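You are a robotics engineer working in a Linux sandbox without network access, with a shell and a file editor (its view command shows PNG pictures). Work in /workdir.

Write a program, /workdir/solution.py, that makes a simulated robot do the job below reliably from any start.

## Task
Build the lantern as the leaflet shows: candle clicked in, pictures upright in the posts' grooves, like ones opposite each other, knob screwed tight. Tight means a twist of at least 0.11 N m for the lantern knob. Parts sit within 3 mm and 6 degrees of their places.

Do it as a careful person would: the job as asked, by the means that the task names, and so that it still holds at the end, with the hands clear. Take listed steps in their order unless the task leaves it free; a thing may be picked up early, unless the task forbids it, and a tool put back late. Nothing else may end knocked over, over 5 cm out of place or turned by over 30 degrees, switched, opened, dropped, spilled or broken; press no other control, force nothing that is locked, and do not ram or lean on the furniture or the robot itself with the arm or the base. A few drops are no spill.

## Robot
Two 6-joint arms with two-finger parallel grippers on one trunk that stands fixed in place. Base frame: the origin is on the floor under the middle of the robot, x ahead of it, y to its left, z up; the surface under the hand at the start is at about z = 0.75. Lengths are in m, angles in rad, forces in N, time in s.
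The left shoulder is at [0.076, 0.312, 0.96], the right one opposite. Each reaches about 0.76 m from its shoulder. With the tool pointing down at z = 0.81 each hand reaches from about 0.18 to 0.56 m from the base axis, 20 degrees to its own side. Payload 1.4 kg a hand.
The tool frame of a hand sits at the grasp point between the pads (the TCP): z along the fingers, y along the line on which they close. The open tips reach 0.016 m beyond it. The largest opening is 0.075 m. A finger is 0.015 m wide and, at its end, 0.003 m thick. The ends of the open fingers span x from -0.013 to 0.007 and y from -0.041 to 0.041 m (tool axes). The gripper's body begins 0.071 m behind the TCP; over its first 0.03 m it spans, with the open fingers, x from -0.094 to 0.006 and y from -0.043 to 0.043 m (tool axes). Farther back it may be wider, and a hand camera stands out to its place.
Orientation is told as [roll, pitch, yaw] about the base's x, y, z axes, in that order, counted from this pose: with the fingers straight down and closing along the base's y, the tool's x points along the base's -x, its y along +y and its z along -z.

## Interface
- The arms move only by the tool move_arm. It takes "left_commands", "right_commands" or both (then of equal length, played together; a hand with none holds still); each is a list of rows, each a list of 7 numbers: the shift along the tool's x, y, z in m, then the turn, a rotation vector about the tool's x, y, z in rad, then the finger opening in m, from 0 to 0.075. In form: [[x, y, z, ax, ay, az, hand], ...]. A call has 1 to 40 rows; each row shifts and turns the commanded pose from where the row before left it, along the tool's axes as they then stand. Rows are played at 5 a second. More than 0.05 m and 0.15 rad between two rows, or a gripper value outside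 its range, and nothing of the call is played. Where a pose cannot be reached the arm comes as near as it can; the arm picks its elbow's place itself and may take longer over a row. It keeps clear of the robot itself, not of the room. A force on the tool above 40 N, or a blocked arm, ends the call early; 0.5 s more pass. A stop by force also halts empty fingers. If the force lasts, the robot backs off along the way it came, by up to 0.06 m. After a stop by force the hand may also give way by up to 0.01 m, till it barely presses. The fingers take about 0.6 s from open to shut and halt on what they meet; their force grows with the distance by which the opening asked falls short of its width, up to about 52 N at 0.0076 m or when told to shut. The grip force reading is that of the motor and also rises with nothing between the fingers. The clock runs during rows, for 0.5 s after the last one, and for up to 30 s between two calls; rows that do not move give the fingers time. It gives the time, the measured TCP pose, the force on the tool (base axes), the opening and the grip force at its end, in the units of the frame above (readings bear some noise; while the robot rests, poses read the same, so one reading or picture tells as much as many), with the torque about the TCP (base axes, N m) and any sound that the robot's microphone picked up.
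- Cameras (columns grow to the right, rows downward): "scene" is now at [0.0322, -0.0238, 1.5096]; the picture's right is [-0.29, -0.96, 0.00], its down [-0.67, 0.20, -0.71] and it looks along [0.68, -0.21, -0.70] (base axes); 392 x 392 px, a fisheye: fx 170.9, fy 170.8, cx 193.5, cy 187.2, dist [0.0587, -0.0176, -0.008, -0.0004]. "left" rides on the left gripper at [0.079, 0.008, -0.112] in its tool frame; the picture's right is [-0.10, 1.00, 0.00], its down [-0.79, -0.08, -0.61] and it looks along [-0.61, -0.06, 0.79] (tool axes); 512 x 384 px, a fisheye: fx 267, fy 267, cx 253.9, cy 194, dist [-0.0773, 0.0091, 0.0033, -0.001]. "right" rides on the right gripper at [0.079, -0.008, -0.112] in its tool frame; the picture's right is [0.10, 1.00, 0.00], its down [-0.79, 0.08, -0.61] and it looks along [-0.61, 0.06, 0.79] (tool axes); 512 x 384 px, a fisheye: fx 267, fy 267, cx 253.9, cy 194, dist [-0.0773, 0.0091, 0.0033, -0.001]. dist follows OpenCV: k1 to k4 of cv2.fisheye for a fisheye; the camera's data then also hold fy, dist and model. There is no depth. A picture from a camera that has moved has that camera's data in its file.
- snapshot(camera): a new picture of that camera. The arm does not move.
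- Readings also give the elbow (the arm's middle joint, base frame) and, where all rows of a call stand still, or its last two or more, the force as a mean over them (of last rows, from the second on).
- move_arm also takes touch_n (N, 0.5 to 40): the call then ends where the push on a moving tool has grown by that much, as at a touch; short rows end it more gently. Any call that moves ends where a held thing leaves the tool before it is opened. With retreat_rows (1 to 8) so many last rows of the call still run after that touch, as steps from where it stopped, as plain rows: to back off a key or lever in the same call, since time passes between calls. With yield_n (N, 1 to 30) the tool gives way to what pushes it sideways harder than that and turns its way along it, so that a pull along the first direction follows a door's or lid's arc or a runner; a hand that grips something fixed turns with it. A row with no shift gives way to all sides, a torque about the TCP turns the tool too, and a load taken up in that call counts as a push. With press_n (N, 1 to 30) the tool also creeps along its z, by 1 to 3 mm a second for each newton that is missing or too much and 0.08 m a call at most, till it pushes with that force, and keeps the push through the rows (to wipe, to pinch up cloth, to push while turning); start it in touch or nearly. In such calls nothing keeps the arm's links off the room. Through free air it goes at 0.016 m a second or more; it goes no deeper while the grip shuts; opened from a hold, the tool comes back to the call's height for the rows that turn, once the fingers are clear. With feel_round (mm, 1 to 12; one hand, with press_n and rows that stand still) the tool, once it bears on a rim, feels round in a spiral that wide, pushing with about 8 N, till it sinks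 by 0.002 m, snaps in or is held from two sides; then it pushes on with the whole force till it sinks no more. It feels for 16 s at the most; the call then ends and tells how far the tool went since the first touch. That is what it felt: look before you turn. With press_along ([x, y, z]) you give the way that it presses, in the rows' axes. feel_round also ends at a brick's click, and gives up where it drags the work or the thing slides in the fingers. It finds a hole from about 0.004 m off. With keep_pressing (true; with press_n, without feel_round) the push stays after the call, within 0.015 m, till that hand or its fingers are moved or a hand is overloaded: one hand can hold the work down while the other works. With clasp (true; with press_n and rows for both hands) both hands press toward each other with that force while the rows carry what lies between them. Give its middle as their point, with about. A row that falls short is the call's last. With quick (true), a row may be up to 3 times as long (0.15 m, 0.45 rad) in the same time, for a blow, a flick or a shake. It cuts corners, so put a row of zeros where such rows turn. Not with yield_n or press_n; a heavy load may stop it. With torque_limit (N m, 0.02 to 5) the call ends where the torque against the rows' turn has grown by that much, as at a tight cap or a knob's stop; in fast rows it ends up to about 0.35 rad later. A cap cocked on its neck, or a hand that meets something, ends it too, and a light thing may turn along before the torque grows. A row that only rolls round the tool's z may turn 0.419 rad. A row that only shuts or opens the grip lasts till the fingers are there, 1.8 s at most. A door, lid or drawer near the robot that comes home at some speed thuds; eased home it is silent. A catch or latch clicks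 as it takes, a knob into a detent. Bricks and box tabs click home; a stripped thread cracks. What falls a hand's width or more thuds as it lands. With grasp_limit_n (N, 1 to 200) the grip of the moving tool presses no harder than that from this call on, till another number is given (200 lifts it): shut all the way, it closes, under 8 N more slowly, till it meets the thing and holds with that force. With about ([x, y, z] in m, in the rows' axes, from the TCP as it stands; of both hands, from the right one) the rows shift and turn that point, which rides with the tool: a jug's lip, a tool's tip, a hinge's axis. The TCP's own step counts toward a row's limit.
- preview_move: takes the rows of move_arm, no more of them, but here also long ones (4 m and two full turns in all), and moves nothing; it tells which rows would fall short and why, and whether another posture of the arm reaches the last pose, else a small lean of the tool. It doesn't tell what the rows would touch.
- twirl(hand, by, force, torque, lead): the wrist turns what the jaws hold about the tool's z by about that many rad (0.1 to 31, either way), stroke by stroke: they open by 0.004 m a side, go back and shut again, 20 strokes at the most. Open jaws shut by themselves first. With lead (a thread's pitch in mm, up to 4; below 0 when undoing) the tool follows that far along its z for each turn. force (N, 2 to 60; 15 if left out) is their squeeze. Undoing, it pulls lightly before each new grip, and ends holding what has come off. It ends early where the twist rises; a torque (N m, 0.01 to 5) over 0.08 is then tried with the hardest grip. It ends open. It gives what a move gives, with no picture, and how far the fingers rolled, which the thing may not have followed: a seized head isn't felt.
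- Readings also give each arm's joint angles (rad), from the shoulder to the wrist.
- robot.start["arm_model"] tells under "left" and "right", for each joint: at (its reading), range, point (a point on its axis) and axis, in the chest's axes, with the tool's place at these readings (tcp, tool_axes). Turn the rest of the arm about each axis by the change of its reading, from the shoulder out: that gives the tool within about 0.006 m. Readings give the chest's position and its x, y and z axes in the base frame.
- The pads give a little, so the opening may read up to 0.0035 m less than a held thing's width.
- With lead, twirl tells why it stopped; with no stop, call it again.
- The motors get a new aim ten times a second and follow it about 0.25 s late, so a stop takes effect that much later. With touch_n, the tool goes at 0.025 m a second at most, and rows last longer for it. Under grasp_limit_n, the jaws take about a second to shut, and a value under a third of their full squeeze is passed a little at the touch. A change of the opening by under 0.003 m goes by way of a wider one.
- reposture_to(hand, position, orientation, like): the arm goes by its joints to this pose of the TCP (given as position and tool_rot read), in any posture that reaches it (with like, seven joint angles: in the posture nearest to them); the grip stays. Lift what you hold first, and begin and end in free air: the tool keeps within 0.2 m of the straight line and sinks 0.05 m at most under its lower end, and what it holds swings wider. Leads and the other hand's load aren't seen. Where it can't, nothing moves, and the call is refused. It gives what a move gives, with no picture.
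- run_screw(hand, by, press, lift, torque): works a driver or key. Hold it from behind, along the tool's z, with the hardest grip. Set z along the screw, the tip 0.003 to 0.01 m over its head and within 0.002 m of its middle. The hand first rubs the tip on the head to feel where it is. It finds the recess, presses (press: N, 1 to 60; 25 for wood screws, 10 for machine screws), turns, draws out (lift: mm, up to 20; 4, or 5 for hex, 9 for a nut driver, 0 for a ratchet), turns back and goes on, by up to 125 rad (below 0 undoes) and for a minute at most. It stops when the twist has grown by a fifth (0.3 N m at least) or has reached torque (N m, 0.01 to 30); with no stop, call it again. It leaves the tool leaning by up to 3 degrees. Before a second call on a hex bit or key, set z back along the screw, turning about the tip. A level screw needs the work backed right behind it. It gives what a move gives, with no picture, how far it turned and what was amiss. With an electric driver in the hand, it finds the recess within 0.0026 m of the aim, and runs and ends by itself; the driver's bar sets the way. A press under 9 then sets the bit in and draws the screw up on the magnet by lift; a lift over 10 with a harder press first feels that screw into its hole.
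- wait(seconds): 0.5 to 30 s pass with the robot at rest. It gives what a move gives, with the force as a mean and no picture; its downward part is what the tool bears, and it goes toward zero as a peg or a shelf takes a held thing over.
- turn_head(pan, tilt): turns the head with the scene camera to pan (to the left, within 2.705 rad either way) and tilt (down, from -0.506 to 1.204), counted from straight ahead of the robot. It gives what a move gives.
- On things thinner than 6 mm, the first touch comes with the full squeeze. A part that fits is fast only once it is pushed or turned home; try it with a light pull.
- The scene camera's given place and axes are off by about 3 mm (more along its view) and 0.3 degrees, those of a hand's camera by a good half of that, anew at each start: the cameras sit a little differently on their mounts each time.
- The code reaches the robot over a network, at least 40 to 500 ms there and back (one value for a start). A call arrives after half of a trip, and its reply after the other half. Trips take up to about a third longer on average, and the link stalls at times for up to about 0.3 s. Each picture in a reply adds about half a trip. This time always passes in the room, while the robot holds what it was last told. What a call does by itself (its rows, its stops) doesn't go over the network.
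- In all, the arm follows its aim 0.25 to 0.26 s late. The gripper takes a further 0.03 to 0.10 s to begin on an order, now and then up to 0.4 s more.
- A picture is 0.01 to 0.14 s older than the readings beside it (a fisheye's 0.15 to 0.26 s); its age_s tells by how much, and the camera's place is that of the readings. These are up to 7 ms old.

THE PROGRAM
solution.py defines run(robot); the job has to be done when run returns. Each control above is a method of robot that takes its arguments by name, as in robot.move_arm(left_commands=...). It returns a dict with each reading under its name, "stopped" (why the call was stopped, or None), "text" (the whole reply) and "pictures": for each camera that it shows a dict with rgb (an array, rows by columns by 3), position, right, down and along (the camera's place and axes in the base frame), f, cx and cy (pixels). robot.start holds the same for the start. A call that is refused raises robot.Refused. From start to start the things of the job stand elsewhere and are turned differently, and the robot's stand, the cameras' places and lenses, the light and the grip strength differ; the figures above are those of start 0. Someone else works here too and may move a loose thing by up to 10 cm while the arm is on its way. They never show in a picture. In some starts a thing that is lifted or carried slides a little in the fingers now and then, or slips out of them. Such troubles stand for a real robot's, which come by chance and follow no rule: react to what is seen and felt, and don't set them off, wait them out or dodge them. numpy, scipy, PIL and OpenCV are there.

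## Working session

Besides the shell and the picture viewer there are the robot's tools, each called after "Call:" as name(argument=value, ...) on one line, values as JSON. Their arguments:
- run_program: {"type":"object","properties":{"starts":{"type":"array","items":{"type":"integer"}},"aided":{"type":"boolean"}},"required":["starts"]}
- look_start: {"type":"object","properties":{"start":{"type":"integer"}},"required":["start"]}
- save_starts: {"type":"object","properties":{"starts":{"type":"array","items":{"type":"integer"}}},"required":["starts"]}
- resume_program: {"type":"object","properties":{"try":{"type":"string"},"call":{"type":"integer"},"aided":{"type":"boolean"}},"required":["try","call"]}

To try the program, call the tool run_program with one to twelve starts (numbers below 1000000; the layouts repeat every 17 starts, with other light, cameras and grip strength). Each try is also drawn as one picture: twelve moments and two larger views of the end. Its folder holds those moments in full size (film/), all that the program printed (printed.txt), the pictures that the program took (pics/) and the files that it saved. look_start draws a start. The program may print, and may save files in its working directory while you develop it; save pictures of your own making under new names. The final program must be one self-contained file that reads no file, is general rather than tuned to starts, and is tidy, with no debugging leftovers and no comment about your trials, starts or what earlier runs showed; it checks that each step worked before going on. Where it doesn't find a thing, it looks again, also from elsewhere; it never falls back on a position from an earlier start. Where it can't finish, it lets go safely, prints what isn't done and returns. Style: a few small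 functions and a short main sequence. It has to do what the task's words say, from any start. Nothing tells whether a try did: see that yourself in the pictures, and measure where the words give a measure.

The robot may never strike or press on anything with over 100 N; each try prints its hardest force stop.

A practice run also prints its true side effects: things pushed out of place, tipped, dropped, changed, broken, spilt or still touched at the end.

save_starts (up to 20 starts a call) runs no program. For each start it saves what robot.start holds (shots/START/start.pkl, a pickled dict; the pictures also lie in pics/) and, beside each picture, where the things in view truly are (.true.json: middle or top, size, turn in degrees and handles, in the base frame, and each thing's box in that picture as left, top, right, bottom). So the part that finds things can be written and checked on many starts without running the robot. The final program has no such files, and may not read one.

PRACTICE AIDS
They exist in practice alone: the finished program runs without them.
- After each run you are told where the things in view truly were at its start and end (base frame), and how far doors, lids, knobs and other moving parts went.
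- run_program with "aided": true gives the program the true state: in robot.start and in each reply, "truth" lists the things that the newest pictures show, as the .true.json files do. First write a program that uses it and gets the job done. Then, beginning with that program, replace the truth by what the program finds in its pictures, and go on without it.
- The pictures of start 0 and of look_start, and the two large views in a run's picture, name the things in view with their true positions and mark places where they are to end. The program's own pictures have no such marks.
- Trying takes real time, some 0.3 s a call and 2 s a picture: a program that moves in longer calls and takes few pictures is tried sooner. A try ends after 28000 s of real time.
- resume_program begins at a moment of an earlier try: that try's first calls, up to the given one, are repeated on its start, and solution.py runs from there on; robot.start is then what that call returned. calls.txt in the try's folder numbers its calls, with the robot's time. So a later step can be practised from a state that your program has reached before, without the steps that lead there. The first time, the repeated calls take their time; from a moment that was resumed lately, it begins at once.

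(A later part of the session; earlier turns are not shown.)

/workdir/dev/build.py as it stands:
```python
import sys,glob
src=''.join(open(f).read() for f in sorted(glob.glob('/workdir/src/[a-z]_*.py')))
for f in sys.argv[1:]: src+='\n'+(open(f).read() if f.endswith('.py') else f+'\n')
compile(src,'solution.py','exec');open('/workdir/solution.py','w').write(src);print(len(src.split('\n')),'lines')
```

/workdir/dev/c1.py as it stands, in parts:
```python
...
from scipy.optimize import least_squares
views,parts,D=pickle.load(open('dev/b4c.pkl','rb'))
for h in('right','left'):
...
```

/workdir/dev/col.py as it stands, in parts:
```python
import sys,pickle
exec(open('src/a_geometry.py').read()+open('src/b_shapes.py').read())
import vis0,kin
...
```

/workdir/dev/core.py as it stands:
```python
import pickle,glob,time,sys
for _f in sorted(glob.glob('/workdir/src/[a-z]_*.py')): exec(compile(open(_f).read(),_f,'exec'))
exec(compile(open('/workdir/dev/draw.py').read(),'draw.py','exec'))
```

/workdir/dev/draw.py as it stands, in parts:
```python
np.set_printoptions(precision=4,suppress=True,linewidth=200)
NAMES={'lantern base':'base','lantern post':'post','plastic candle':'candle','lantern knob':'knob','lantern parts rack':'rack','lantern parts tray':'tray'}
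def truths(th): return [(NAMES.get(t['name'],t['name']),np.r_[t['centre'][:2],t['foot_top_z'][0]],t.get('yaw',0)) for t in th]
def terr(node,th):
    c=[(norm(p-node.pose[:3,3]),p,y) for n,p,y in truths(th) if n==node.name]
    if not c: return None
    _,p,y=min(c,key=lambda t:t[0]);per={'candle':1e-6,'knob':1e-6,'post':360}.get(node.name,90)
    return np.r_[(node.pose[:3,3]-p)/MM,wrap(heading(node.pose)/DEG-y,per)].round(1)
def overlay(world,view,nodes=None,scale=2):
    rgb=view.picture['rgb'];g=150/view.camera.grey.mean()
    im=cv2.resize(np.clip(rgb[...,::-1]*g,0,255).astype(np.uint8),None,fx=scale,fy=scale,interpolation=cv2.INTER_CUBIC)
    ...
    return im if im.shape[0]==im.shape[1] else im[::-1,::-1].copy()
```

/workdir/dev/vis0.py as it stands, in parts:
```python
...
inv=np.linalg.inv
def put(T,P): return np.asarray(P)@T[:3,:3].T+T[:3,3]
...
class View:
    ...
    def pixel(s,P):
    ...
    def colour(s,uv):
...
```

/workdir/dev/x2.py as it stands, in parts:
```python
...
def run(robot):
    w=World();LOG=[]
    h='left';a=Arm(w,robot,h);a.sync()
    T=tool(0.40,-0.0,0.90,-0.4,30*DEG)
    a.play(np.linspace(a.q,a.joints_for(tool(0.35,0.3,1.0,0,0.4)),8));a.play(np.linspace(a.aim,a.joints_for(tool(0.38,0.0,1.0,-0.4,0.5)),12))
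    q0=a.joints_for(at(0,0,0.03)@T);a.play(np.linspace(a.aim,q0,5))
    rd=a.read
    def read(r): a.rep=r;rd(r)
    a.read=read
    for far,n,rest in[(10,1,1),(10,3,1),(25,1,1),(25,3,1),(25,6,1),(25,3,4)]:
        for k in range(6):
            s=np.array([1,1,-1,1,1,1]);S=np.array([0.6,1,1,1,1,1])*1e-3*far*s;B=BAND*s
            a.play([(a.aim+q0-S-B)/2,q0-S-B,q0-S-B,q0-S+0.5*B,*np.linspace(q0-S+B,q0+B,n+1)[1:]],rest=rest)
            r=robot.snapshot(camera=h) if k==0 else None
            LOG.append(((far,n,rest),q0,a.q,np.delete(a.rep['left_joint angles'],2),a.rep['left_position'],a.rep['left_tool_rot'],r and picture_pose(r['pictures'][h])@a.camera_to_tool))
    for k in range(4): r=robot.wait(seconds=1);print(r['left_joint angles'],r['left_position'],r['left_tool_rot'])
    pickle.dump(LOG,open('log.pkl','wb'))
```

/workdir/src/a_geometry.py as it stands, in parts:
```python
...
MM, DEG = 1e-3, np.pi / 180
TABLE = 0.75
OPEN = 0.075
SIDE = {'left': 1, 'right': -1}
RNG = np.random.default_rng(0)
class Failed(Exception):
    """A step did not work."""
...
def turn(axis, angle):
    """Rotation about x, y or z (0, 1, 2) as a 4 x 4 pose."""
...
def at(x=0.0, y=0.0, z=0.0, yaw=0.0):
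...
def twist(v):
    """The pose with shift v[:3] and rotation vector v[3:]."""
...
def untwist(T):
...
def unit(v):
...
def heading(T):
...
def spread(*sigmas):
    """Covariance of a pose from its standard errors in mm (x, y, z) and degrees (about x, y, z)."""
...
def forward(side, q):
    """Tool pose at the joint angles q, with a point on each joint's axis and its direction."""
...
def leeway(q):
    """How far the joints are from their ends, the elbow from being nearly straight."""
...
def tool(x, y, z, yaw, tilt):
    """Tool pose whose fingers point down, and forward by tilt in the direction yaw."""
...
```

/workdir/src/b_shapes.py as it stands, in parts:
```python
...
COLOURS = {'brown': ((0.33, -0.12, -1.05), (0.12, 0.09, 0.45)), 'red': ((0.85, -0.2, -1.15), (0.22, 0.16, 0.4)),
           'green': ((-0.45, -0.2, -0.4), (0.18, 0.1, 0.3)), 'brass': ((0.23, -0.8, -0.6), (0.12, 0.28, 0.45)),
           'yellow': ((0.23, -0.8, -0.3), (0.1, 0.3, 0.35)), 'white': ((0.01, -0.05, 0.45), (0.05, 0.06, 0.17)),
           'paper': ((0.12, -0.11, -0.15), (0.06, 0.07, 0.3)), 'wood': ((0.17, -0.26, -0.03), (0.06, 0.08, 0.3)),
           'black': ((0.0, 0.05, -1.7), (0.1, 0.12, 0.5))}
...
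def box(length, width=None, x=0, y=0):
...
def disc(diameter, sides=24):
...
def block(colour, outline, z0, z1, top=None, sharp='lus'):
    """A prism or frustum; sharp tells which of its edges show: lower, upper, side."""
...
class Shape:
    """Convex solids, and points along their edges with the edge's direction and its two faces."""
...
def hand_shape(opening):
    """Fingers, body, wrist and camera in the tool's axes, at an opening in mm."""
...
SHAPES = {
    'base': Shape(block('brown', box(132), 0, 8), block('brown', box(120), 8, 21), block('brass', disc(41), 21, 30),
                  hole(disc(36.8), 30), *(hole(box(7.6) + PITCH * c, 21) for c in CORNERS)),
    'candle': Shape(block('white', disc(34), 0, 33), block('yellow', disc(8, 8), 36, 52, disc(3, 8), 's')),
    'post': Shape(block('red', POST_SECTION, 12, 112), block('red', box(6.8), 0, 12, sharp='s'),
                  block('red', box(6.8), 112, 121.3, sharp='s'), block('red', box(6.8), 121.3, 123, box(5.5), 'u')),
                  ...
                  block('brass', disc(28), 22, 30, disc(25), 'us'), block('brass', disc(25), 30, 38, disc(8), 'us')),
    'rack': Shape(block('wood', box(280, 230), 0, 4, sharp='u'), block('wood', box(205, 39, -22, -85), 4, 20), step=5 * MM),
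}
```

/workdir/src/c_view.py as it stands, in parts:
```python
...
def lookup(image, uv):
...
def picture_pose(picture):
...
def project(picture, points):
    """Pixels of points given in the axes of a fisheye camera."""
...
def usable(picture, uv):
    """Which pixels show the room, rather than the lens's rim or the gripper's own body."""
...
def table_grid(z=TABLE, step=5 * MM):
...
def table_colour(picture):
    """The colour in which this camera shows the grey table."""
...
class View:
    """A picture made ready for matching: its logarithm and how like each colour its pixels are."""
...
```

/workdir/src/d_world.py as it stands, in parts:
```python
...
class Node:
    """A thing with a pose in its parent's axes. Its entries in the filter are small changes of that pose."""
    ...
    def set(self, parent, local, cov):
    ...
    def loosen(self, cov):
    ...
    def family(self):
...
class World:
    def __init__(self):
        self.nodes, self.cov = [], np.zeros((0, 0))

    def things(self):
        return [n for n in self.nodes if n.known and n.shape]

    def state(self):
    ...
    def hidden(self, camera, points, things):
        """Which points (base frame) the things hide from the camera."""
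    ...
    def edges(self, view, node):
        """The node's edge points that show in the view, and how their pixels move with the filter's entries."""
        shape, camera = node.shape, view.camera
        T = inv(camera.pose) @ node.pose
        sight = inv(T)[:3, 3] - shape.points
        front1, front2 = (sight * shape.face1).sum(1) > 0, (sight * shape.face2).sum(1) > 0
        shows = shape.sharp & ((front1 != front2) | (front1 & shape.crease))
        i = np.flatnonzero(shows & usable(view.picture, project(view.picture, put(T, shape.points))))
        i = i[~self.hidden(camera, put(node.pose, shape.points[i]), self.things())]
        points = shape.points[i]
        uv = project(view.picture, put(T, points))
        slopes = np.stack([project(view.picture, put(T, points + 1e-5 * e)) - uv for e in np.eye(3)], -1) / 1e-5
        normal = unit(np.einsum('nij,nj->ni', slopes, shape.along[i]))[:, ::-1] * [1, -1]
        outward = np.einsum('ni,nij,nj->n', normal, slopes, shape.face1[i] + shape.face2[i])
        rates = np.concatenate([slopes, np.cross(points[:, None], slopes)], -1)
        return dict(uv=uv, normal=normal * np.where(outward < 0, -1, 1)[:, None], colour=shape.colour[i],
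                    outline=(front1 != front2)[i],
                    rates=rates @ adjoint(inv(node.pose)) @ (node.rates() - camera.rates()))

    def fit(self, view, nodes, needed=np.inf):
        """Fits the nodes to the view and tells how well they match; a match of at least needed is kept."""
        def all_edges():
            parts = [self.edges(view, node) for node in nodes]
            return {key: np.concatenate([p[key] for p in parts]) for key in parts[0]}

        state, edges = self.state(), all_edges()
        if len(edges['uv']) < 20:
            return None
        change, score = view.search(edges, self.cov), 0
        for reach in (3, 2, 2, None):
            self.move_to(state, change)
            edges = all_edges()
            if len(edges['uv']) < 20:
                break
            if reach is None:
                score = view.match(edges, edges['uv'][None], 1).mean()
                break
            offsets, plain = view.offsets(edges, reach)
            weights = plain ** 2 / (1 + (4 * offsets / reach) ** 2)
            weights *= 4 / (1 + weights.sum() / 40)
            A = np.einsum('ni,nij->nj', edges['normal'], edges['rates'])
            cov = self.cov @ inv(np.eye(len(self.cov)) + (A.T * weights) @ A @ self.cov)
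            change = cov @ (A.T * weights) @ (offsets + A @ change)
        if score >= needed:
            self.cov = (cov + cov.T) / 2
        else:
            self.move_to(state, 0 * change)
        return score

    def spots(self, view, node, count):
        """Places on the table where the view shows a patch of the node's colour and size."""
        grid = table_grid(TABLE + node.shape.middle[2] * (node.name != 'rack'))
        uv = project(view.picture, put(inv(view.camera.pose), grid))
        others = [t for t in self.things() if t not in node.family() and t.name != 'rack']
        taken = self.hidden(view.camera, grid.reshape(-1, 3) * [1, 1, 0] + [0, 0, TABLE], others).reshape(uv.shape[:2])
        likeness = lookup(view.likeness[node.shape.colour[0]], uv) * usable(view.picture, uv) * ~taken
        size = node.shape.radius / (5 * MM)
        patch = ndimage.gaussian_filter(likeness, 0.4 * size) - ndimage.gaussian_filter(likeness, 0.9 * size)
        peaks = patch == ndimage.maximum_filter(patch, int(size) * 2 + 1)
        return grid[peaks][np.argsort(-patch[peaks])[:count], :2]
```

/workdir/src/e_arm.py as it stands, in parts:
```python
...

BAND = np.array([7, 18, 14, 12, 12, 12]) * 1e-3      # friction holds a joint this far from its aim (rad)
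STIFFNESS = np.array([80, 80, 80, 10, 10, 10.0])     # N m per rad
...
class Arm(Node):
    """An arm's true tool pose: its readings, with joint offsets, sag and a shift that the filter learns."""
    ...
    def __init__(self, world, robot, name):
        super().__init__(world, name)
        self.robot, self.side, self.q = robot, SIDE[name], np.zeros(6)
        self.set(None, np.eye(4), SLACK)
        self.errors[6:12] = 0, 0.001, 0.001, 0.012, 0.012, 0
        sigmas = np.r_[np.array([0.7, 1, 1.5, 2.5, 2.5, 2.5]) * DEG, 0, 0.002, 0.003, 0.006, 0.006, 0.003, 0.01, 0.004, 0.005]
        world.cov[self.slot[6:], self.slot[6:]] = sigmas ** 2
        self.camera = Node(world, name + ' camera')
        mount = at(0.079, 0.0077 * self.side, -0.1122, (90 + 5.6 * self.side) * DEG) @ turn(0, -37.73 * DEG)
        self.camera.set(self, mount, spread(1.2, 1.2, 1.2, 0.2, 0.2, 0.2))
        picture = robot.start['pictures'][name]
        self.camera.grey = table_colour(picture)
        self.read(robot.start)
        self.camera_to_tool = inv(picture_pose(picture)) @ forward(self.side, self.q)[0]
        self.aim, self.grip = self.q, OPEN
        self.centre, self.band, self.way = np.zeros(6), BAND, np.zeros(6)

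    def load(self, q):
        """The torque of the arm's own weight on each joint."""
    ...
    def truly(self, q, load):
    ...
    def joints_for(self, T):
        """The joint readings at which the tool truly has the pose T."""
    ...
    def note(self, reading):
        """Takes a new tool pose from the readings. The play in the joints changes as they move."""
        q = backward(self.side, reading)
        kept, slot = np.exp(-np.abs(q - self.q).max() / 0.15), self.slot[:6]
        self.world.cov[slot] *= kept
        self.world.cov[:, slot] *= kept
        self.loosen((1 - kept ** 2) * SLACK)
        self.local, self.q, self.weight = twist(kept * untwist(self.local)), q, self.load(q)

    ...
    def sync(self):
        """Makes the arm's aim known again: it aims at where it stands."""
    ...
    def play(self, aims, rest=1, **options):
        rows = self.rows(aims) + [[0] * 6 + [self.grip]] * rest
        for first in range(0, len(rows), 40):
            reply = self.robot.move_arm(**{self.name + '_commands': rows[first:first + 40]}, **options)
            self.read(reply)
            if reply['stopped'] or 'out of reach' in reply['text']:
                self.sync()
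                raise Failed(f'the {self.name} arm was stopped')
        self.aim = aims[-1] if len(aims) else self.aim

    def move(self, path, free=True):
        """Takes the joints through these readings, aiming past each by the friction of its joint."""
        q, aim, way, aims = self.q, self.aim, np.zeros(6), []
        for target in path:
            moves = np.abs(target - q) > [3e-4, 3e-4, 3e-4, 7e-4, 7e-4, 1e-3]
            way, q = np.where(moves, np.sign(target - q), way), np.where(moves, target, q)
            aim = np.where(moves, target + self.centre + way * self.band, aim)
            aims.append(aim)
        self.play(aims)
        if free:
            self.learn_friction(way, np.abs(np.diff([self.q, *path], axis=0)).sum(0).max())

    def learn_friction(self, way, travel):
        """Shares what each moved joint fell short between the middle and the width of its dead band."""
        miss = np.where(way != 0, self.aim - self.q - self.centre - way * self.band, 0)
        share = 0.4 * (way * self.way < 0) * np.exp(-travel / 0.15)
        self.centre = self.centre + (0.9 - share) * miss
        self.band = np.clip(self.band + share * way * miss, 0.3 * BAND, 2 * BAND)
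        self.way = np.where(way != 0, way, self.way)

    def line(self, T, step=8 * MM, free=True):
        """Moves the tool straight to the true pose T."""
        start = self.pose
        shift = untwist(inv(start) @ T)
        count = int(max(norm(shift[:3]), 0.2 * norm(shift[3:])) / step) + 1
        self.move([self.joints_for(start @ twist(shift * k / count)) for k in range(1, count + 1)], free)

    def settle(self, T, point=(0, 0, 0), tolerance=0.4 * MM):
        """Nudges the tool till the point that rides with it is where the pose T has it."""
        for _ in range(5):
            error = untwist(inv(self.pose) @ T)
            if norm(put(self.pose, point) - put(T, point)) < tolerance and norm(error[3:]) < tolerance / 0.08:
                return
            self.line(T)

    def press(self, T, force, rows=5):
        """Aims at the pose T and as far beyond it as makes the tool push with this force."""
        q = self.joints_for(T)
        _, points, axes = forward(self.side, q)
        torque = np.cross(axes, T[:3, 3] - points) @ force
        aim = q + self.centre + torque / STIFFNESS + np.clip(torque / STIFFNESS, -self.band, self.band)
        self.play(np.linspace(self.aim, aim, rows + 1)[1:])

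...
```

```bash
cd /workdir; cat > dev/t4.py <<'E'
from core import *
L=pickle.load(open('runs/010_start1/log.pkl','rb'))
for i in range(0,36,6):
    l=L[i:i+6];q0=l[0][1];Q=np.array([e[2] for e in l]);J=np.array([e[3] for e in l]);P=np.array([e[4] for e in l])
    print(l[0][0],'mean',((J-q0).mean(0)*1e3).round(1),'sd joints',(J.std(0)*1e3).round(1),'sd ik',(Q.std(0)*1e3).round(1),'sd pos',(P.std(0)*1e3).round(2),'pos-fk',((P-[forward(1,j)[0][:3,3] for j in J]).std(0)*1e3).round(2),'pic',(untwist(inv(forward(1,Q[0])[0])@l[0][6])*1e3).round(1))
print(((np.array([e[3] for e in L[18:30]])-q0)*1e3).round(0))
E
python3 dev/t4.py
```

```text
Traceback (most recent call last):
  File "/workdir/dev/t4.py", line 2, in <module>
    L=pickle.load(open('runs/010_start1/log.pkl','rb'))
                  ~~~~^^^^^^^^^^^^^^^^^^^^^^^^^^^^^^^^
FileNotFoundError: [Errno 2] No such file or directory: 'runs/010_start1/log.pkl'
```

```bash
cd /workdir; python3 - <<'E'
s=open('src/e_arm.py').read()
s=s.replace("""raise Failed(f'the {self.name} arm was stopped')""","""raise Failed(f"the {self.name} arm was stopped: {reply['stopped'] or 'out of reach'}")""")
open('src/e_arm.py','w').write(s)
s=open('dev/x2.py').read()
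s=s.replace("    h='left'","    b=Arm(w,robot,'right');b.sync();b.play(np.linspace(b.q,b.joints_for(tool(0.3,-0.4,1.0,0,0.4)),10))\n    h='left'")
open('dev/x2.py','w').write(s)
E
sed -i 's/010_start1/011_start1/' dev/t4.py; python3 dev/build.py dev/draw.py dev/x2.py
```

```text
635 lines
```

Call:
run_program(starts=[1])

```text
start 1: the program ran to its end; ended at 106 s after 52 calls; force stops 0; side effects: none; picture: runs/011_start1/film.png
truly, at the start (base frame, m): lantern base middle [0.355, -0.03, 0.765], turned 79.0 degrees; lantern post middle [0.308, 0.148, 0.819], turned -91.0 degrees; lantern post middle [0.36, 0.147, 0.819], turned 89.0 degrees; lantern post middle [0.412, 0.146, 0.819], turned -1.0 degrees; lantern post middle [0.464, 0.145, 0.819], turned 179.0 degrees; blossom panel middle [0.308, 0.273, 0.806], turned -91.0 degrees; fish panel middle [0.36, 0.272, 0.806], turned -91.0 degrees; blossom panel middle [0.464, 0.27, 0.806], turned -91.0 degrees; fish panel middle [0.412, 0.271, 0.806], turned -91.0 degrees; top frame middle [0.318, -0.254, 0.798], turned -167.0 degrees; large roof middle [0.474, -0.22, 0.772], turned -90.0 degrees; small roof middle [0.474, -0.37, 0.769], turned -90.0 degrees; plastic candle middle [0.231, 0.179, 0.776], turned -180.0 degrees; lantern knob middle [0.262, -0.362, 0.773], turned -116.0 degrees; lantern parts rack middle [0.409, 0.231, 0.76], turned -91.0 degrees; lantern parts tray middle [0.4, -0.28, 0.755], turned -90.0 degrees
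truly, at the end (base frame, m): lantern base middle [0.355, -0.03, 0.765], turned 79.0 degrees; lantern post middle [0.308, 0.148, 0.819], turned -91.0 degrees; lantern post middle [0.36, 0.147, 0.819], turned 89.0 degrees; lantern post middle [0.412, 0.146, 0.819], turned -1.0 degrees; lantern post middle [0.464, 0.145, 0.819], turned 179.0 degrees; blossom panel middle [0.308, 0.273, 0.806], turned -91.0 degrees; fish panel middle [0.36, 0.272, 0.806], turned -91.0 degrees; blossom panel middle [0.464, 0.27, 0.806], turned -91.0 degrees; fish panel middle [0.412, 0.271, 0.806], turned -91.0 degrees; top frame middle [0.318, -0.254, 0.798], turned -167.0 degrees; large roof middle [0.474, -0.22, 0.772], turned -90.0 degrees; small roof middle [0.474, -0.37, 0.769], turned -90.0 degrees; plastic candle middle [0.231, 0.179, 0.776], turned -180.0 degrees; lantern knob middle [0.262, -0.362, 0.773], turned -116.0 degrees; red plug middle [0.28, -0.518, 0.756], turned 90.0 degrees; blue plug middle [0.364, -0.503, 0.756], turned 90.0 degrees
[0.754, 0.407, 0.0, 1.56, 0.653, 1.747, 0.311] [0.404, -0.0014, 0.9344] [-0.011, -0.548, -0.392]
[0.754, 0.407, 0.0, 1.559, 0.653, 1.747, 0.311] [0.4041, -0.0016, 0.9345] [-0.011, -0.548, -0.392]
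[0.754, 0.408, 0.0, 1.557, 0.656, 1.747, 0.311] [0.4038, -0.0015, 0.9344] [-0.009, -0.546, -0.395]
[0.756, 0.41, 0.0, 1.553, 0.661, 1.747, 0.311] [0.4035, -0.0013, 0.9343] [-0.007, -0.543, -0.394]
```

```bash
cd /workdir; python3 dev/t4.py
```

```text
(10, 1, 1) mean [ 1.2 -1.1  2.7  0.9 -0.1  0.2] sd joints [0.  1.2 2.5 2.7 2.1 1.8] sd ik [0.6 1.6 3.2 2.9 2.1 1.7] sd pos [0.44 0.38 0.26] pos-fk [0.25 0.19 0.19] pic [-0.4 -0.1  0.1  0.   0.5  0.3]
(10, 3, 1) mean [ 1.2  0.   5.7 -3.5 -1.4  1.9] sd joints [0.  0.5 2.  3.7 3.1 1. ] sd ik [0.5 0.8 3.2 4.1 2.8 1.2] sd pos [0.27 0.58 0.51] pos-fk [0.15 0.23 0.34] pic [-0.2 -0.4 -0.4 -1.1  0.7 -1. ]
(25, 1, 1) mean [-0.6 -4.3  7.5 -7.1 -1.9  0.9] sd joints [0.9 2.  2.3 1.1 1.1 1.6] sd ik [1.  2.  1.7 1.2 1.5 1.2] sd pos [0.33 0.59 0.9 ] pos-fk [0.16 0.33 0.35] pic [ 0.1 -0.1 -0.1  0.6  2.  -1.4]
(25, 3, 1) mean [-0.9 -3.6  7.7 -5.5 -1.1  1. ] sd joints [1.1 1.5 2.6 1.8 1.5 2.3] sd ik [1.3 1.6 3.5 2.5 1.2 2.9] sd pos [0.47 0.5  0.84] pos-fk [0.21 0.24 0.26] pic [-0.6 -0.5 -0.3  0.2  1.1 -0.7]
(25, 6, 1) mean [-3.4  0.2  5.  -5.8 -2.9 -3.1] sd joints [1.4 2.6 3.3 3.3 1.1 2.8] sd ik [0.9 2.4 2.8 3.  1.2 2.4] sd pos [0.29 0.34 0.49] pos-fk [0.31 0.41 0.38] pic [-0.6 -0.7 -0.1 -0.1  0.4 -0.7]
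(25, 3, 4) mean [ -4.8  -0.1   9.5 -10.6  -2.2  -3.1] sd joints [1.5 1.1 2.8 2.7 1.7 1. ] sd ik [1.2 1.  2.1 2.3 1.8 1.2] sd pos [0.39 0.41 0.33] pos-fk [0.23 0.25 0.23] pic [-0.7 -0.2 -0.1  1.  -0.2 -0.5]
[[  1.  -4.   5.  -2.  -0.   6.]
 [ -2.  -4.  12.  -7.  -0.   1.]
 [ -2.  -0.   7.  -4.  -2.  -1.]
 [ -1.  -4.   5.  -6.  -2.   1.]
 [ -1.  -4.   5.  -4.   2.   1.]
 [ -2.  -4.   9.  -7.  -2.  -1.]
 [ -4.  -0.   3.  -6.  -5.  -1.]
 [ -4.   1.   2.  -4.  -2.  -4.]
 [ -4.  -0.   7.  -7.  -2.  -2.]
 [ -6.  -4.  10. -11.  -2.  -8.]
 [ -2.   5.   0.  -0.  -2.   1.]
 [ -2.   1.   5.  -4.  -2.  -4.]]
```

```bash
cd /workdir; python3 - <<'E'
import cv2,numpy as np,glob
fs=sorted(glob.glob('runs/004_start1/pics/*left.png'))[1:]
ims=[np.clip(cv2.imread(f)[::-1,::-1][110:384,60:450]*1.6,0,255).astype(np.uint8) for f in fs[:8]]
cv2.imwrite('dev/a.png',np.vstack([np.hstack(ims[:4]),np.hstack(ims[4:8])]))
E
```

```text
(no output)
```

View /workdir/dev/a.png

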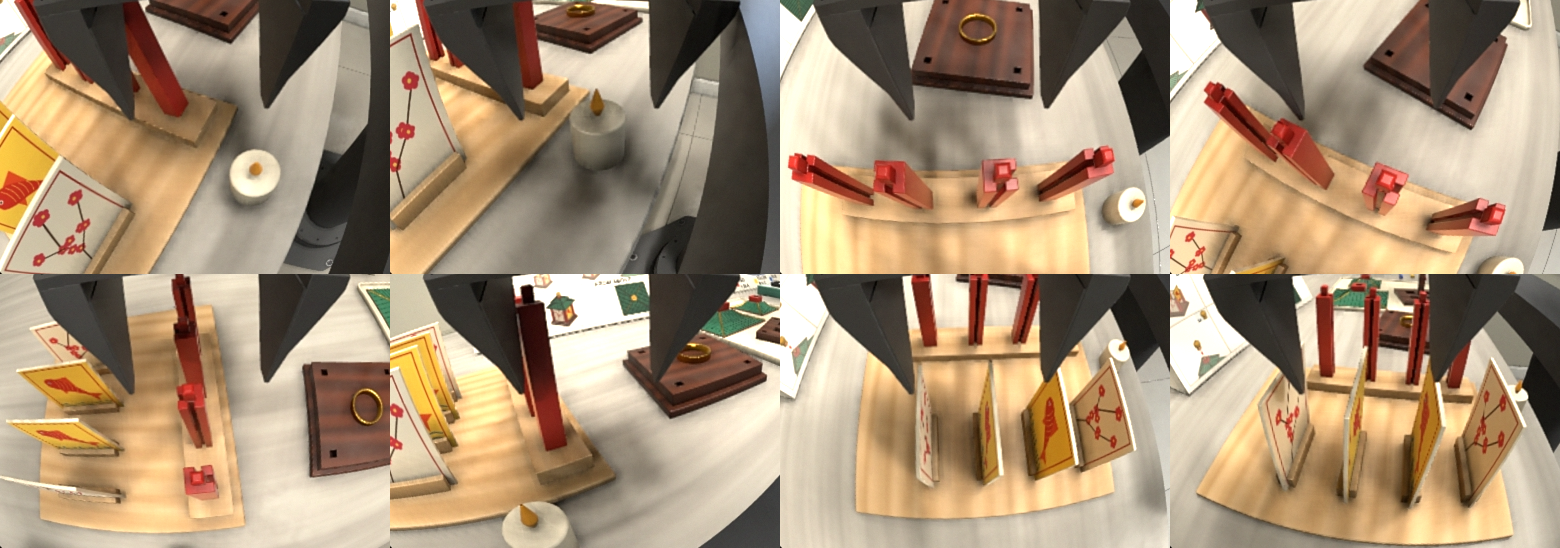

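```bash
cd /workdir; cat > dev/t5.py <<'E'
from vis0 import *
views,parts,D=pickle.load(open('dev/b4c.pkl','rb'))
L=[v for v in views if v.h=='left'];ims=[]
for v,k in((L[0],5),(L[1],5),(L[4],6),(L[7],5),(L[7],6)):
    T=inv(v.T)@parts[k][1];sg=np.sign(inv(T)[1,3])
    x,z=np.meshgrid(np.arange(-50,50,1/3),np.arange(110,-10,-1/3));P=np.stack([x,x*0+1.5*sg,z],-1)/1000
    im=np.clip(v.colour(v.pixel(put(T,P)))[...,::-1]*1.6,0,255).astype(np.uint8).copy()
    for a in range(-40,41,10): im[:6,(a+50)*3]=(255,0,0)
    for a in range(0,101,10): im[(110-a)*3,:6]=(255,0,0)
    ims.append(im)
cv2.imwrite('dev/a.png',np.hstack(ims))
E
python3 dev/t5.py
```

```text
(no output)
```

View /workdir/dev/a.png

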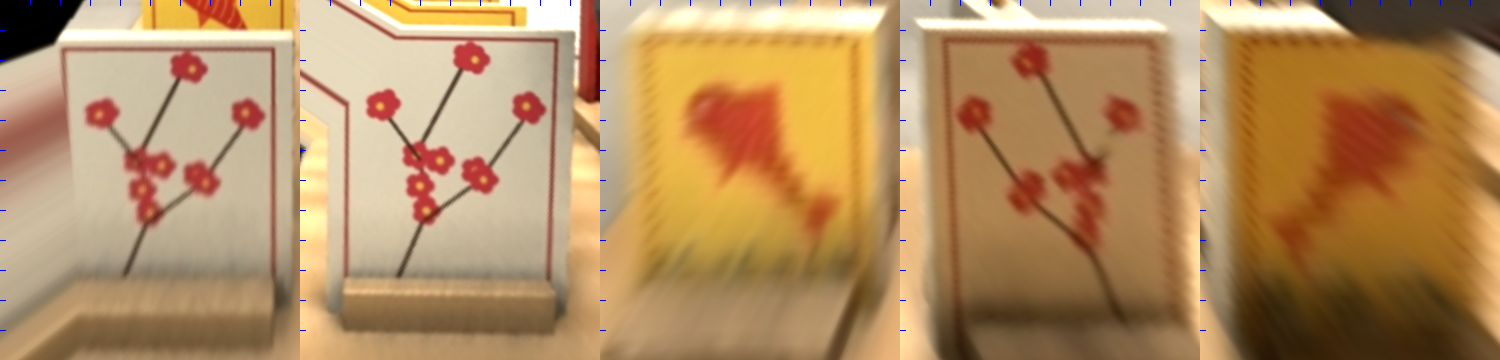

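```bash
cd /workdir; python3 - <<'E'
s=open('src/b_shapes.py').read()
s=s.replace("""block('wood', box(205, 39, -22, -85), 4, 20), step=5 * MM),""","""block('wood', box(205, 39, -22, -85), 4, 20),
                  *(block('wood', box(14, 68, 52 * i - 102, 40), 4, 20, sharp='') for i in range(4)), step=5 * MM),
    'robot': Shape(block('black', box(400, 1000, -70), 0, 760), block('black', box(200, 200, 0), 760, 1600),
                   *(block('black', disc(110, 8) + [60, y], 760, 1020) for y in (300, -300)), step=30 * MM),""")
open('src/b_shapes.py','w').write(s)

s=open('src/d_world.py').read()
s=s.replace("""        return dict(uv=uv, normal""","""        return dict(uv=uv, share=np.full(len(i), 1 / max(1, shows.sum())), normal""")
s=s.replace('''    def fit(self, view, nodes, needed=np.inf):
        """Fits the nodes to the view and tells how well they match; a match of at least needed is kept."""''','''    def fit(self, view, nodes, needed=np.inf, share=0.15):
        """Fits the nodes to the view and tells how well they match, or None if less than share of them
        shows. A match of at least needed goes into the filter."""''')
s=s.replace("if len(edges['uv']) < 20:","if edges['share'].sum() < share * len(nodes):")
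a=s.index("    def spots(")
s=s[:a]+'''    def spots(self, view, node, count):
        """Places on the table where the view shows a patch of one of the node's colours, in its size."""
        others = [t for t in self.things() if t not in node.family() and t.name != 'rack']
        for colour in np.unique(node.shape.colour[node.shape.colour != list(COLOURS).index('black')]):
            points = node.shape.points[node.shape.colour == colour]
            grid = table_grid(TABLE + 0.8 * points[:, 2].max() * (node.name != 'rack'))
            uv = project(view.picture, put(inv(view.camera.pose), grid))
            taken = self.hidden(view.camera, grid.reshape(-1, 3), others).reshape(uv.shape[:2])
            likeness = lookup(view.likeness[colour], uv) * usable(view.picture, uv) * ~taken
            size = max(np.ptp(points[:, 0]), 15 * MM) / (5 * MM)
            patch = ndimage.gaussian_filter(likeness, 0.25 * size) - ndimage.gaussian_filter(likeness, 0.6 * size)
            peaks = (patch == ndimage.maximum_filter(patch, int(size) + 2)) & (patch > 0.02)
            yield from grid[peaks][np.argsort(-patch[peaks])[:count], :2]

    def gap(self, bodies, obstacles):
        """The least distance of the bodies (shape and pose) from the table and the obstacles, up to 3 cm."""
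        least = 0.03
        for shape, T in bodies:
            points = put(T, shape.points[::2])
            least = min(least, points[:, 2].min() - TABLE)
            for other, U in obstacles:
                if norm(put(T, shape.middle) - put(U, other.middle)) < shape.radius + other.radius + least:
                    least = min(least, other.distance(put(inv(U), points)).min(),
                                shape.distance(put(inv(T) @ U, other.points[::3])).min())
        return least
'''
open('src/d_world.py','w').write(s)

s=open('src/e_arm.py').read()
a=s.index("    def move(self, path");b=s.index("    def press(")
s=s[:a]+'''    def move(self, path, free=True):
        """Takes the joints through these readings, aiming past each by the friction of its joint."""
        q, aim, aims, moved = self.q, self.aim, [], np.zeros(6, bool)
        for target in path:
            moves = np.abs(target - q) > 2e-3
            self.way, q, moved = np.where(moves, np.sign(target - q), self.way), np.where(moves, target, q), moved | moves
            aims.append(np.where(moved, target + self.centre + self.way * BAND, aim))
        far = np.abs(q - self.q) > 0.02
        self.play(aims)
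        if free:
            self.centre = self.centre + 0.6 * far * (path[-1] - self.q)

    def line(self, T, step=8 * MM, free=True):
        """Moves the tool straight to the true pose T."""
        start = self.pose
        shift = untwist(inv(start) @ T)
        count = int(max(norm(shift[:3]), 0.2 * norm(shift[3:])) / step) + 1
        self.move([self.joints_for(start @ twist(shift * k / count)) for k in range(1, count + 1)], free)

    def settle(self, T, point=(0, 0, 0), tolerance=0.5 * MM):
        """Brings the point that rides with the tool to where the pose T has it. The joints stick over
        small moves, so each try backs off a little and comes in again from above."""
        for _ in range(7):
            miss = put(self.pose, point) - put(T, point)
            if norm(miss * [1, 1, 0.5]) < tolerance and norm(untwist(inv(T) @ self.pose)[3:]) < tolerance / 0.05:
                return
            q = self.joints_for(T)
            descent = q - self.joints_for(at(z=5 * MM) @ T)
            self.way = np.where(descent < -1e-3, -1, 1)
            run_up, aim = self.way * np.maximum(np.abs(descent), 0.6 * BAND), q + self.centre + self.way * BAND
            back = aim - run_up - 2 * self.way * BAND
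            self.play([back, back, aim - run_up, aim - run_up / 2, aim])
            self.centre = self.centre + 0.7 * (q - self.q)

'''+s[b:]
s=s.replace("self.centre, self.band, self.way = np.zeros(6), BAND, np.zeros(6)","self.centre, self.way = np.zeros(6), np.zeros(6)")
s=s.replace("-self.band, self.band","-BAND, BAND").replace("[7, 18, 14, 12, 12, 12]","[6, 17, 12, 12, 11, 11]")
s=s.replace("np.exp(-np.abs(q - self.q).max() / 0.15)","np.exp(-np.abs(q - self.q).max() / 0.1)")
open('src/e_arm.py','w').write(s)
E
cat > src/f_bench.py <<'E'


# ---------------------------------------------------------------- finding things and getting about

# the match at which a thing counts as seen, in the order in which things are fitted to a picture
SEEN = {'base': 0.6, 'large roof': 0.7, 'top frame': 0.6, 'small roof': 0.7, 'post': 0.6, 'rack': 0.5,
        'fish panel': 0.45, 'blossom panel': 0.35, 'knob': 0.65, 'candle': 0.45}
ROUND = ('candle', 'knob')


def strain(q):
    """How awkward a posture is."""
    return np.inf if leeway(q) < 0.03 else 0.15 / (leeway(q) + 0.05) + 0.3 * (q[4] - np.pi / 2) ** 2 + 0.05 * q[5] ** 2


class Bench(World):
    """The table with the kit on it, the robot at it, and what is known of both."""

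    def __init__(self, robot):
        super().__init__()
        self.robot, self.body, self.head = robot, Node(self, 'robot'), Node(self, 'scene')
        self.body.known = True
        self.arms = [Arm(self, robot, name) for name in SIDE]
        self.rack, self.base, self.candle, self.frame, self.large, self.small, self.knob = (
            Node(self, name) for name in ('rack', 'base', 'candle', 'top frame', 'large roof', 'small roof', 'knob'))
        self.posts = [Node(self, 'post') for _ in range(4)]
        self.panels = [Node(self, kind + ' panel') for kind in ('blossom', 'fish', 'fish', 'blossom')]

    def other(self, arm):
        return self.arms[arm is self.arms[0]]

    def snapshot(self, camera):
        name = camera.name.split()[0]
        picture = self.robot.snapshot(camera=name)['pictures'][name]
        if camera is self.head:
            camera.local, camera.grey = picture_pose(picture), table_colour(picture)
        else:
            camera.parent.note(picture_pose(picture) @ camera.parent.camera_to_tool)
        return View(picture, camera)

    def look(self, arm):
        """Fits the things near the arm's camera to a new picture; view.seen tells which were where they should be."""
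        view = self.snapshot(arm.camera)
        near = [t for t in self.things() if t.name in SEEN and norm((t.pose - arm.camera.pose)[:3, 3]) < 0.42]
        view.seen = {}
        for thing in sorted(near, key=lambda t: list(SEEN).index(t.name)):
            thing.loosen(spread(0.05, 0.05, 0.05, 0.03, 0.03, 0.03))
            score = self.fit(view, [thing], SEEN[thing.name])
            if score is not None:
                view.seen[thing] = score >= SEEN[thing.name]
        return view

    def candidates(self, view, part):
        """Poses at which the view may show the part, with their match, the best first."""
        before, found = (part.parent, part.local, part.known, self.cov.copy()), []
        wide = max(6, part.shape.radius / MM / 7)
        yaws = [0] if part.name in ROUND else np.arange(12) * 30 * DEG if part is self.rack else np.arange(4) * 22.5 * DEG
        for spot, yaw in itertools.product(list(self.spots(view, part, 6 if part.name in ROUND else 2)), yaws):
            part.set(None, at(*spot, TABLE + 2 * MM, yaw), spread(wide, wide, 2, 0.1, 0.1, 9))
            score, pose = self.fit(view, part.family(), share=0.4), self.trial[self.nodes.index(part)][0]
            found += [(score, pose)] if score else []
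        part.parent, part.local, part.known, self.cov = before
        return sorted(found, key=lambda f: -f[0])

    def assume(self, part, pose):
        part.set(None, at(*pose[:2, 3], TABLE + 2 * MM, heading(pose)), spread(6, 6, 2, 0.1, 0.1, 3))

    def obstacles(self, arm, without=()):
        return [(t.shape, t.pose) for t in self.things() if t not in arm.family() and t not in without]

    def bodies(self, arm, T):
        """The hand and what it holds, with the tool at the pose T."""
        held = [(t.shape, T @ inv(arm.pose) @ t.pose) for t in arm.family()[1:] if t.shape]
        return [(hand_shape(round(max(arm.grip, arm.opening) / MM)), T)] + held

    def travel(self, arm, T):
        """Takes the tool to the pose T by a way that is clear of everything, with a detour if need be."""
        start, goal, obstacles = arm.q, arm.joints_for(T), self.obstacles(arm)
        if leeway(goal) < 0:
            raise Failed(f'the {arm.name} arm does not reach far enough')

        def gap(q):
            return self.gap(self.bodies(arm, arm.truly(q, arm.weight)[0]), obstacles)

        def leg(a, b):
            return np.linspace(a, b, int(np.abs((b - a) * [1, 1, 1, 0.7, 0.6, 0.4]).max() / 0.03) + 2)[1:]

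        def clear(path):
            return all(gap(q) > min(15 * MM, *(g - 1.5 * MM + 0.03 * norm(q - end) for end, g in ends)) for q in RNG.permutation(path))

        ends = [(start, gap(start)), (goal, gap(goal))]
        for attempt in range(400):
            vias = [] if attempt == 0 else self.detour(arm, [arm.pose, T], min(attempt / 40, 1))
            path = np.concatenate([leg(a, b) for a, b in zip([start] + vias, vias + [goal])])
            if all(leeway(q) > 0 for q in vias) and clear(path):
                return arm.move(path[(len(path) - 1) % 2::2])
        raise Failed(f'the {arm.name} arm finds no clear way')

    @staticmethod
    def detour(arm, ends, boldness):
        """Two postures on the way: above each end, or off it by chance."""
        shifts = RNG.normal([0, 0, 0.08], np.array([0.06, 0.06, 0.04]) * (0.3 + boldness), (2, 3))
        return [arm.joints_for(at(*shift) @ T) for shift, T in zip(shifts, ends)]

    def park(self, arm):
        arm.grip = arm.grip if len(arm.family()) > 2 else OPEN
        self.travel(arm, tool(0.2, 0.56 * arm.side, 1.0, 1.0 * arm.side, 0.3))

    def viewpoints(self, arm, point, tilt, swing=0.0, avoid=()):
        """Clear tool poses from which the camera sees the point: near it, and about at this tilt and swing."""
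        radial = np.arctan2(point[1] - 0.3 * arm.side, point[0] - 0.06)
        options, obstacles = [], self.obstacles(arm) + list(avoid)
        for distance, t, s in itertools.product(np.arange(0.22, 0.4, 0.03), np.arange(-10, 51, 10) * DEG, np.arange(-90, 91, 15) * DEG):
            T = tool(0, 0, 0, radial + s, t)
            T[:3, 3] = point - put(T @ arm.camera.local, distance * np.array([0, -0.29, 0.96]))
            options.append((strain(arm.joints_for(T)) + 12 * distance + 3 * (t - tilt) ** 2 + (s - swing) ** 2, T))
        for cost, T in sorted(options, key=lambda o: o[0]):
            if cost < np.inf and self.gap([(hand_shape(75), T)], obstacles) >= 0.03:
                yield T

    def face(self, arm, point, tilt=20 * DEG, swing=0.0, avoid=()):
        """Points the arm's camera at the point and looks."""
        arm.grip = OPEN
        for T in itertools.islice(self.viewpoints(arm, point, tilt, swing, avoid), 0, 12, 3):
            try:
                self.travel(arm, T)
                return self.look(arm)
            except Failed as trouble:
                print(trouble)
        raise Failed(f'the {arm.name} camera finds no place to look from')

    def guesses(self, part):
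        """Where to look for a part: where it was, where the head camera may show it, then all over the table."""
        if part.known:
            yield part.pose[:2, 3]
        for arm in self.arms:
            self.park(arm)
        for _, pose in self.candidates(self.snapshot(self.head), part)[:3]:
            yield pose[:2, 3]
        yield from itertools.product((0.33, 0.58), (0.3, 0.1, -0.1, -0.3, -0.5))

    def locate(self, part):
        """Makes sure with a hand camera where the part is."""
        for x, y in self.guesses(part):
            arm = self.arms[int(y < 0)]
            if norm(self.other(arm).pose[:2, 3] - [x, y]) < 0.25:
                self.park(self.other(arm))
            view = self.face(arm, np.array([x, y, TABLE + part.shape.middle[2]]))
            if view.seen.get(part):
                return
            part.known = False
            for score, pose in self.candidates(view, part)[:1]:
                if score >= SEEN[part.name] + 0.08:
                    self.assume(part, pose)
                    self.fit(view, part.family(), 0)
                    return
        raise Failed(f'the {part.name} is not to be seen')

    def shade(self, view, part, points):
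        """The logarithm of the colour at those of the part's points that show, else nan."""
        points = put(part.pose, points * MM)
        uv = project(view.picture, put(inv(view.camera.pose), points))
        shows = usable(view.picture, uv) & ~self.hidden(view.camera, points, self.things())
        return np.where(shows[:, None], lookup(view.log, uv), np.nan)

    def read_rack(self, views):
        """Tells from the views which way the posts' grooves face, and which picture each panel bears."""
        for post in self.posts:
            dark = np.zeros(4)
            for view, face in itertools.product(views, range(4)):
                lines = [put(turn(2, face * np.pi / 2), [(8.3, y, z) for z in range(25, 105, 2)]) for y in (-5, 0, 5)]
                one, middle, two = (self.shade(view, post, line)[:, 0] for line in lines)
                sight = unit(put(inv(post.pose @ turn(2, face * np.pi / 2)), view.camera.pose[:3, 3])[:2])
                dark[face] += np.nansum((np.minimum(one, two) - middle).clip(-0.3, 0.3) - 0.08) * (sight[0] > 0.6)
            post.local = post.local @ turn(2, np.argmax(dark + np.roll(dark, -1)) * np.pi / 2)
            post.set(post.parent, post.local, spread(1, 1, 0.5, 1, 1, 2))
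            post.dark = dark
        face = np.array([(x, y, z) for x in range(-30, 31, 6) for y in (-1.8, 1.8) for z in range(30, 95, 6)])
        blue = [np.nanmedian(np.concatenate([self.shade(view, p, face) for view in views]) @ [0, -1, 1]) for p in self.panels]
        for rank, i in enumerate(np.argsort(blue)):
            panel = self.panels[i]
            panel.name = 'fish panel' if rank < 2 else 'blossom panel'
            panel.shape, panel.blue = SHAPES[panel.name], blue[i]

    def overview(self):
        """Finds the larger things in the head camera's picture, and the near edge of the table."""
        view = self.snapshot(self.head)
        for i, (post, panel) in enumerate(zip(self.posts, self.panels)):
            post.set(self.rack, at(0.052 * i - 0.100, -0.085, 0.008), spread(0.7, 0.7, 0.5, 1, 1, 2))
            panel.set(self.rack, at(0.052 * i - 0.102, 0.04, 0.006, np.pi / 2), spread(1.5, 0.7, 0.5, 2, 0.3, 1))
        for part in (self.rack, self.frame, self.base, self.large, self.small, self.knob, self.candle):
            for score, pose in self.candidates(view, part)[:1]:
                if score >= SEEN[part.name]:
                    self.assume(part, pose)
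        grid = table_grid()[:60, 100:160]
        light = lookup(view.log[..., 1], project(view.picture, put(inv(self.head.pose), grid)))
        self.edge = grid[np.argmax(np.median(np.diff(light, axis=0), axis=1)), 0, 0]
E
python3 - <<'E'
s=open('/workdir/src/d_world.py').read()
s=s.replace("""        if score >= needed:
""","""        self.trial = self.state()
        if score >= needed:
""")
s=s.replace("self.nodes, self.cov = [], np.zeros((0, 0))","self.nodes, self.cov, self.trial = [], np.zeros((0, 0)), []")
s=s.replace("""        return [n for n in self.nodes if n.known and n.shape]""","""        return [n for n in self.nodes if n.shape and n.known and (n.parent is None or n.parent.known)]""")
s=s.replace("""        state, edges = self.state(), all_edges()
""","""        state, edges = self.state(), all_edges()
        self.trial = state
""")
open('/workdir/src/d_world.py','w').write(s)
E
cat > dev/t6.py <<'E'
from core import *
class Fake:
    def snapshot(s,camera): return s.e['snap']
ims=[]
for s in map(int,sys.argv[1:]):
    L=[e for e in pickle.load(open(f'runs/007_start{s}/log.pkl','rb')) if e['kind']=='snap'];rb=Fake();rb.start=pickle.load(open(f'shots/{s}/start.pkl','rb'))
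    th=sum([e['snap']['truth'] for e in L],[]);b=Bench(rb)
    for a in b.arms: a.read(L[0]['rep'])
    rb.e=L[0];t=time.time();b.overview();print(s,'edge',b.edge,f'{time.time()-t:.1f}s')
    parts=(b.rack,b.frame,b.base,b.large,b.small,b.knob,b.candle)
    print(' ',*[f'{p.name[:5]}{terr(p,th)[[0,1,3]] if p.known else None}' for p in parts])
    views=[]
    for e in L[1:]:
        rb.e=e;a=b.arms[e['h']=='right'];a.read(e['rep']);v=b.look(a);views.append(v)
        print('  ',e['h'],'unseen',[t.name for t,ok in v.seen.items() if not ok],end=' ')
        for p in(b.knob,b.candle):
            c=b.candidates(v,p);o=[]
            for sc,T in c[:3]:
                tt=[q for n,q,y in truths(th) if n==p.name][0];o.append(f'{sc:.2f}'+('*' if norm(T[:2,3]-tt[:2])<0.008 else ''))
            print(p.name,*o,end=' ')
        print()
    b.read_rack(views[:2]);print('  ',[p.dark.round(0) for p in b.posts],[terr(p,th)[3].round() for p in b.posts],[round(float(p.blue),2) for p in b.panels])
    print(' ',*[f'{p.name[:5]}{terr(p,th) if p.known else None}' for p in parts[:5]])
E
python3 dev/t6.py 0 2 4 5 7 9 10 15 2>&1 | sed 's/np.float64//g; s/array//g'
```

```text
/workdir/src/f_bench.py:179: RuntimeWarning: All-NaN slice encountered
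  blue = [np.nanmedian(np.concatenate([self.shade(view, p, face) for view in views]) @ [0, -1, 1]) for p in self.panels]
0 edge 0.3350000000000002 0.8s
  rackNone top fNone baseNone largeNone smallNone knobNone candlNone
   left unseen [] knob 0.87 0.84 0.67 candle 0.64 0.61 0.60 
   left unseen [] knob 0.70 0.60 0.54 candle 0.85 0.65 0.63 
   right unseen [] knob 0.79 0.78 0.78 candle 0.64 0.62 0.51 
   right unseen [] knob 0.67 0.63 0.57 candle 0.57 0.47 0.46 
   [([0., 0., 0., 0.]), ([0., 0., 0., 0.]), ([0., 0., 0., 0.]), ([0., 0., 0., 0.])] [(90.0), (90.0), (90.0), (90.0)] [nan, nan, nan, nan]
  rackNone top fNone baseNone largeNone smallNone
2 edge 0.23000000000000007 0.7s
  rackNone top fNone baseNone largeNone smallNone knobNone candlNone
   left unseen [] knob 0.84 0.65 0.63 candle 0.68 0.64 0.63 
   left unseen [] knob 0.69 0.61 0.59 candle 0.70 0.64 0.61 
   right unseen [] knob 0.75 0.72 0.72 candle 0.71 0.66 0.65 
   right unseen [] knob 0.65 0.65 0.63 candle 0.54 0.53 0.53 
   [([0., 0., 0., 0.]), ([0., 0., 0., 0.]), ([0., 0., 0., 0.]), ([0., 0., 0., 0.])] [(93.0), (93.0), (93.0), (93.0)] [nan, nan, nan, nan]
  rackNone top fNone baseNone largeNone smallNone
4 edge 0.18500000000000003 0.7s
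  rackNone top fNone baseNone largeNone smallNone knobNone candlNone
   left unseen [] knob 1.07* 1.04 0.92 candle 0.87 0.70 0.69 
   left unseen [] knob 1.12* 1.08 0.80 candle 0.67 0.67 0.66 
   right unseen [] knob 0.90 0.79 0.70 candle 0.65 0.63 0.63 
   right unseen [] knob 0.86 0.72 0.71 candle 0.74 0.64 0.60 
   [([0., 0., 0., 0.]), ([0., 0., 0., 0.]), ([0., 0., 0., 0.]), ([0., 0., 0., 0.])] [(83.0), (83.0), (83.0), (83.0)] [nan, nan, nan, nan]
  rackNone top fNone baseNone largeNone smallNone
5 edge 0.18000000000000002 0.6s
  rackNone top fNone baseNone largeNone smallNone knobNone candlNone
   left unseen [] knob 0.67 0.67 0.65 candle 0.77 0.76 0.69 
   left unseen [] knob 0.80 0.75 0.67 candle 0.77 0.73 0.71 
   right unseen [] knob 1.06 1.04 0.75 candle 0.71 0.68 0.65 
   right unseen [] knob 0.62 0.59 0.59 candle 0.62 0.62 0.61 
   [([0., 0., 0., 0.]), ([0., 0., 0., 0.]), ([0., 0., 0., 0.]), ([0., 0., 0., 0.])] [(93.0), (93.0), (93.0), (93.0)] [nan, nan, nan, nan]
  rackNone top fNone baseNone largeNone smallNone
7 edge 0.23500000000000007 0.7s
  rackNone top fNone baseNone largeNone smallNone knobNone candlNone
   left unseen [] knob 0.66 0.64 0.62 candle 0.82 0.57 0.47 
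   left unseen [] knob 0.71 0.68 0.65 candle 0.72 0.72 0.58 
   right unseen [] knob 0.77 0.77 0.75 candle 0.60 0.60 0.57 
   right unseen [] knob 0.65 0.60 0.60 candle 0.65 0.64 0.64 
   [([0., 0., 0., 0.]), ([0., 0., 0., 0.]), ([0., 0., 0., 0.]), ([0., 0., 0., 0.])] [(90.0), (90.0), (90.0), (90.0)] [nan, nan, nan, nan]
  rackNone top fNone baseNone largeNone smallNone
9 edge 0.29000000000000015 0.6s
  rackNone top fNone baseNone largeNone smallNone knobNone candlNone
   left unseen [] knob 0.94 0.73 0.67 candle 0.55 0.54 0.54 
   left unseen [] knob 0.72 0.68 0.60 candle 0.67 0.44 0.42 
   right unseen [] knob 0.84 0.80 0.78 candle 0.66 0.59 0.59 
   right unseen [] knob 0.80* 0.67 0.65 candle 0.66 0.61 0.61 
   [([0., 0., 0., 0.]), ([0., 0., 0., 0.]), ([0., 0., 0., 0.]), ([0., 0., 0., 0.])] [(90.0), (90.0), (90.0), (90.0)] [nan, nan, nan, nan]
  rackNone top fNone baseNone largeNone smallNone
10 edge 0.28500000000000014 0.6s
  rackNone top fNone baseNone largeNone smallNone knobNone candlNone
   left unseen [] knob 1.08 1.06 0.90 candle 0.64 0.58 0.58 
   left unseen [] knob 0.99 0.76 0.74 candle 0.87 0.66 0.65 
   right unseen [] knob 0.93 0.76 0.75 candle 0.66 0.65 0.63 
   right unseen [] knob 0.92 0.72 0.70 candle 0.65 0.60 0.50 
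   [([0., 0., 0., 0.]), ([0., 0., 0., 0.]), ([0., 0., 0., 0.]), ([0., 0., 0., 0.])] [(88.0), (88.0), (88.0), (88.0)] [nan, nan, nan, nan]
  rackNone top fNone baseNone largeNone smallNone
15 edge 0.19000000000000003 0.5s
  rackNone top fNone baseNone largeNone smallNone knobNone candlNone
   left unseen [] knob 1.03 0.90 0.66 candle 0.67 0.63 0.63 
   left unseen [] knob 0.81 0.76 0.76 candle 0.70 0.69 0.64 
   right unseen [] knob 0.77 0.77 0.76 candle 0.74 0.73 0.72 
   right unseen [] knob 0.61 0.60 0.57 candle 0.66* 0.61 0.57 
   [([0., 0., 0., 0.]), ([0., 0., 0., 0.]), ([0., 0., 0., 0.]), ([0., 0., 0., 0.])] [(90.0), (90.0), (90.0), (90.0)] [nan, nan, nan, nan]
  rackNone top fNone baseNone largeNone smallNone
```

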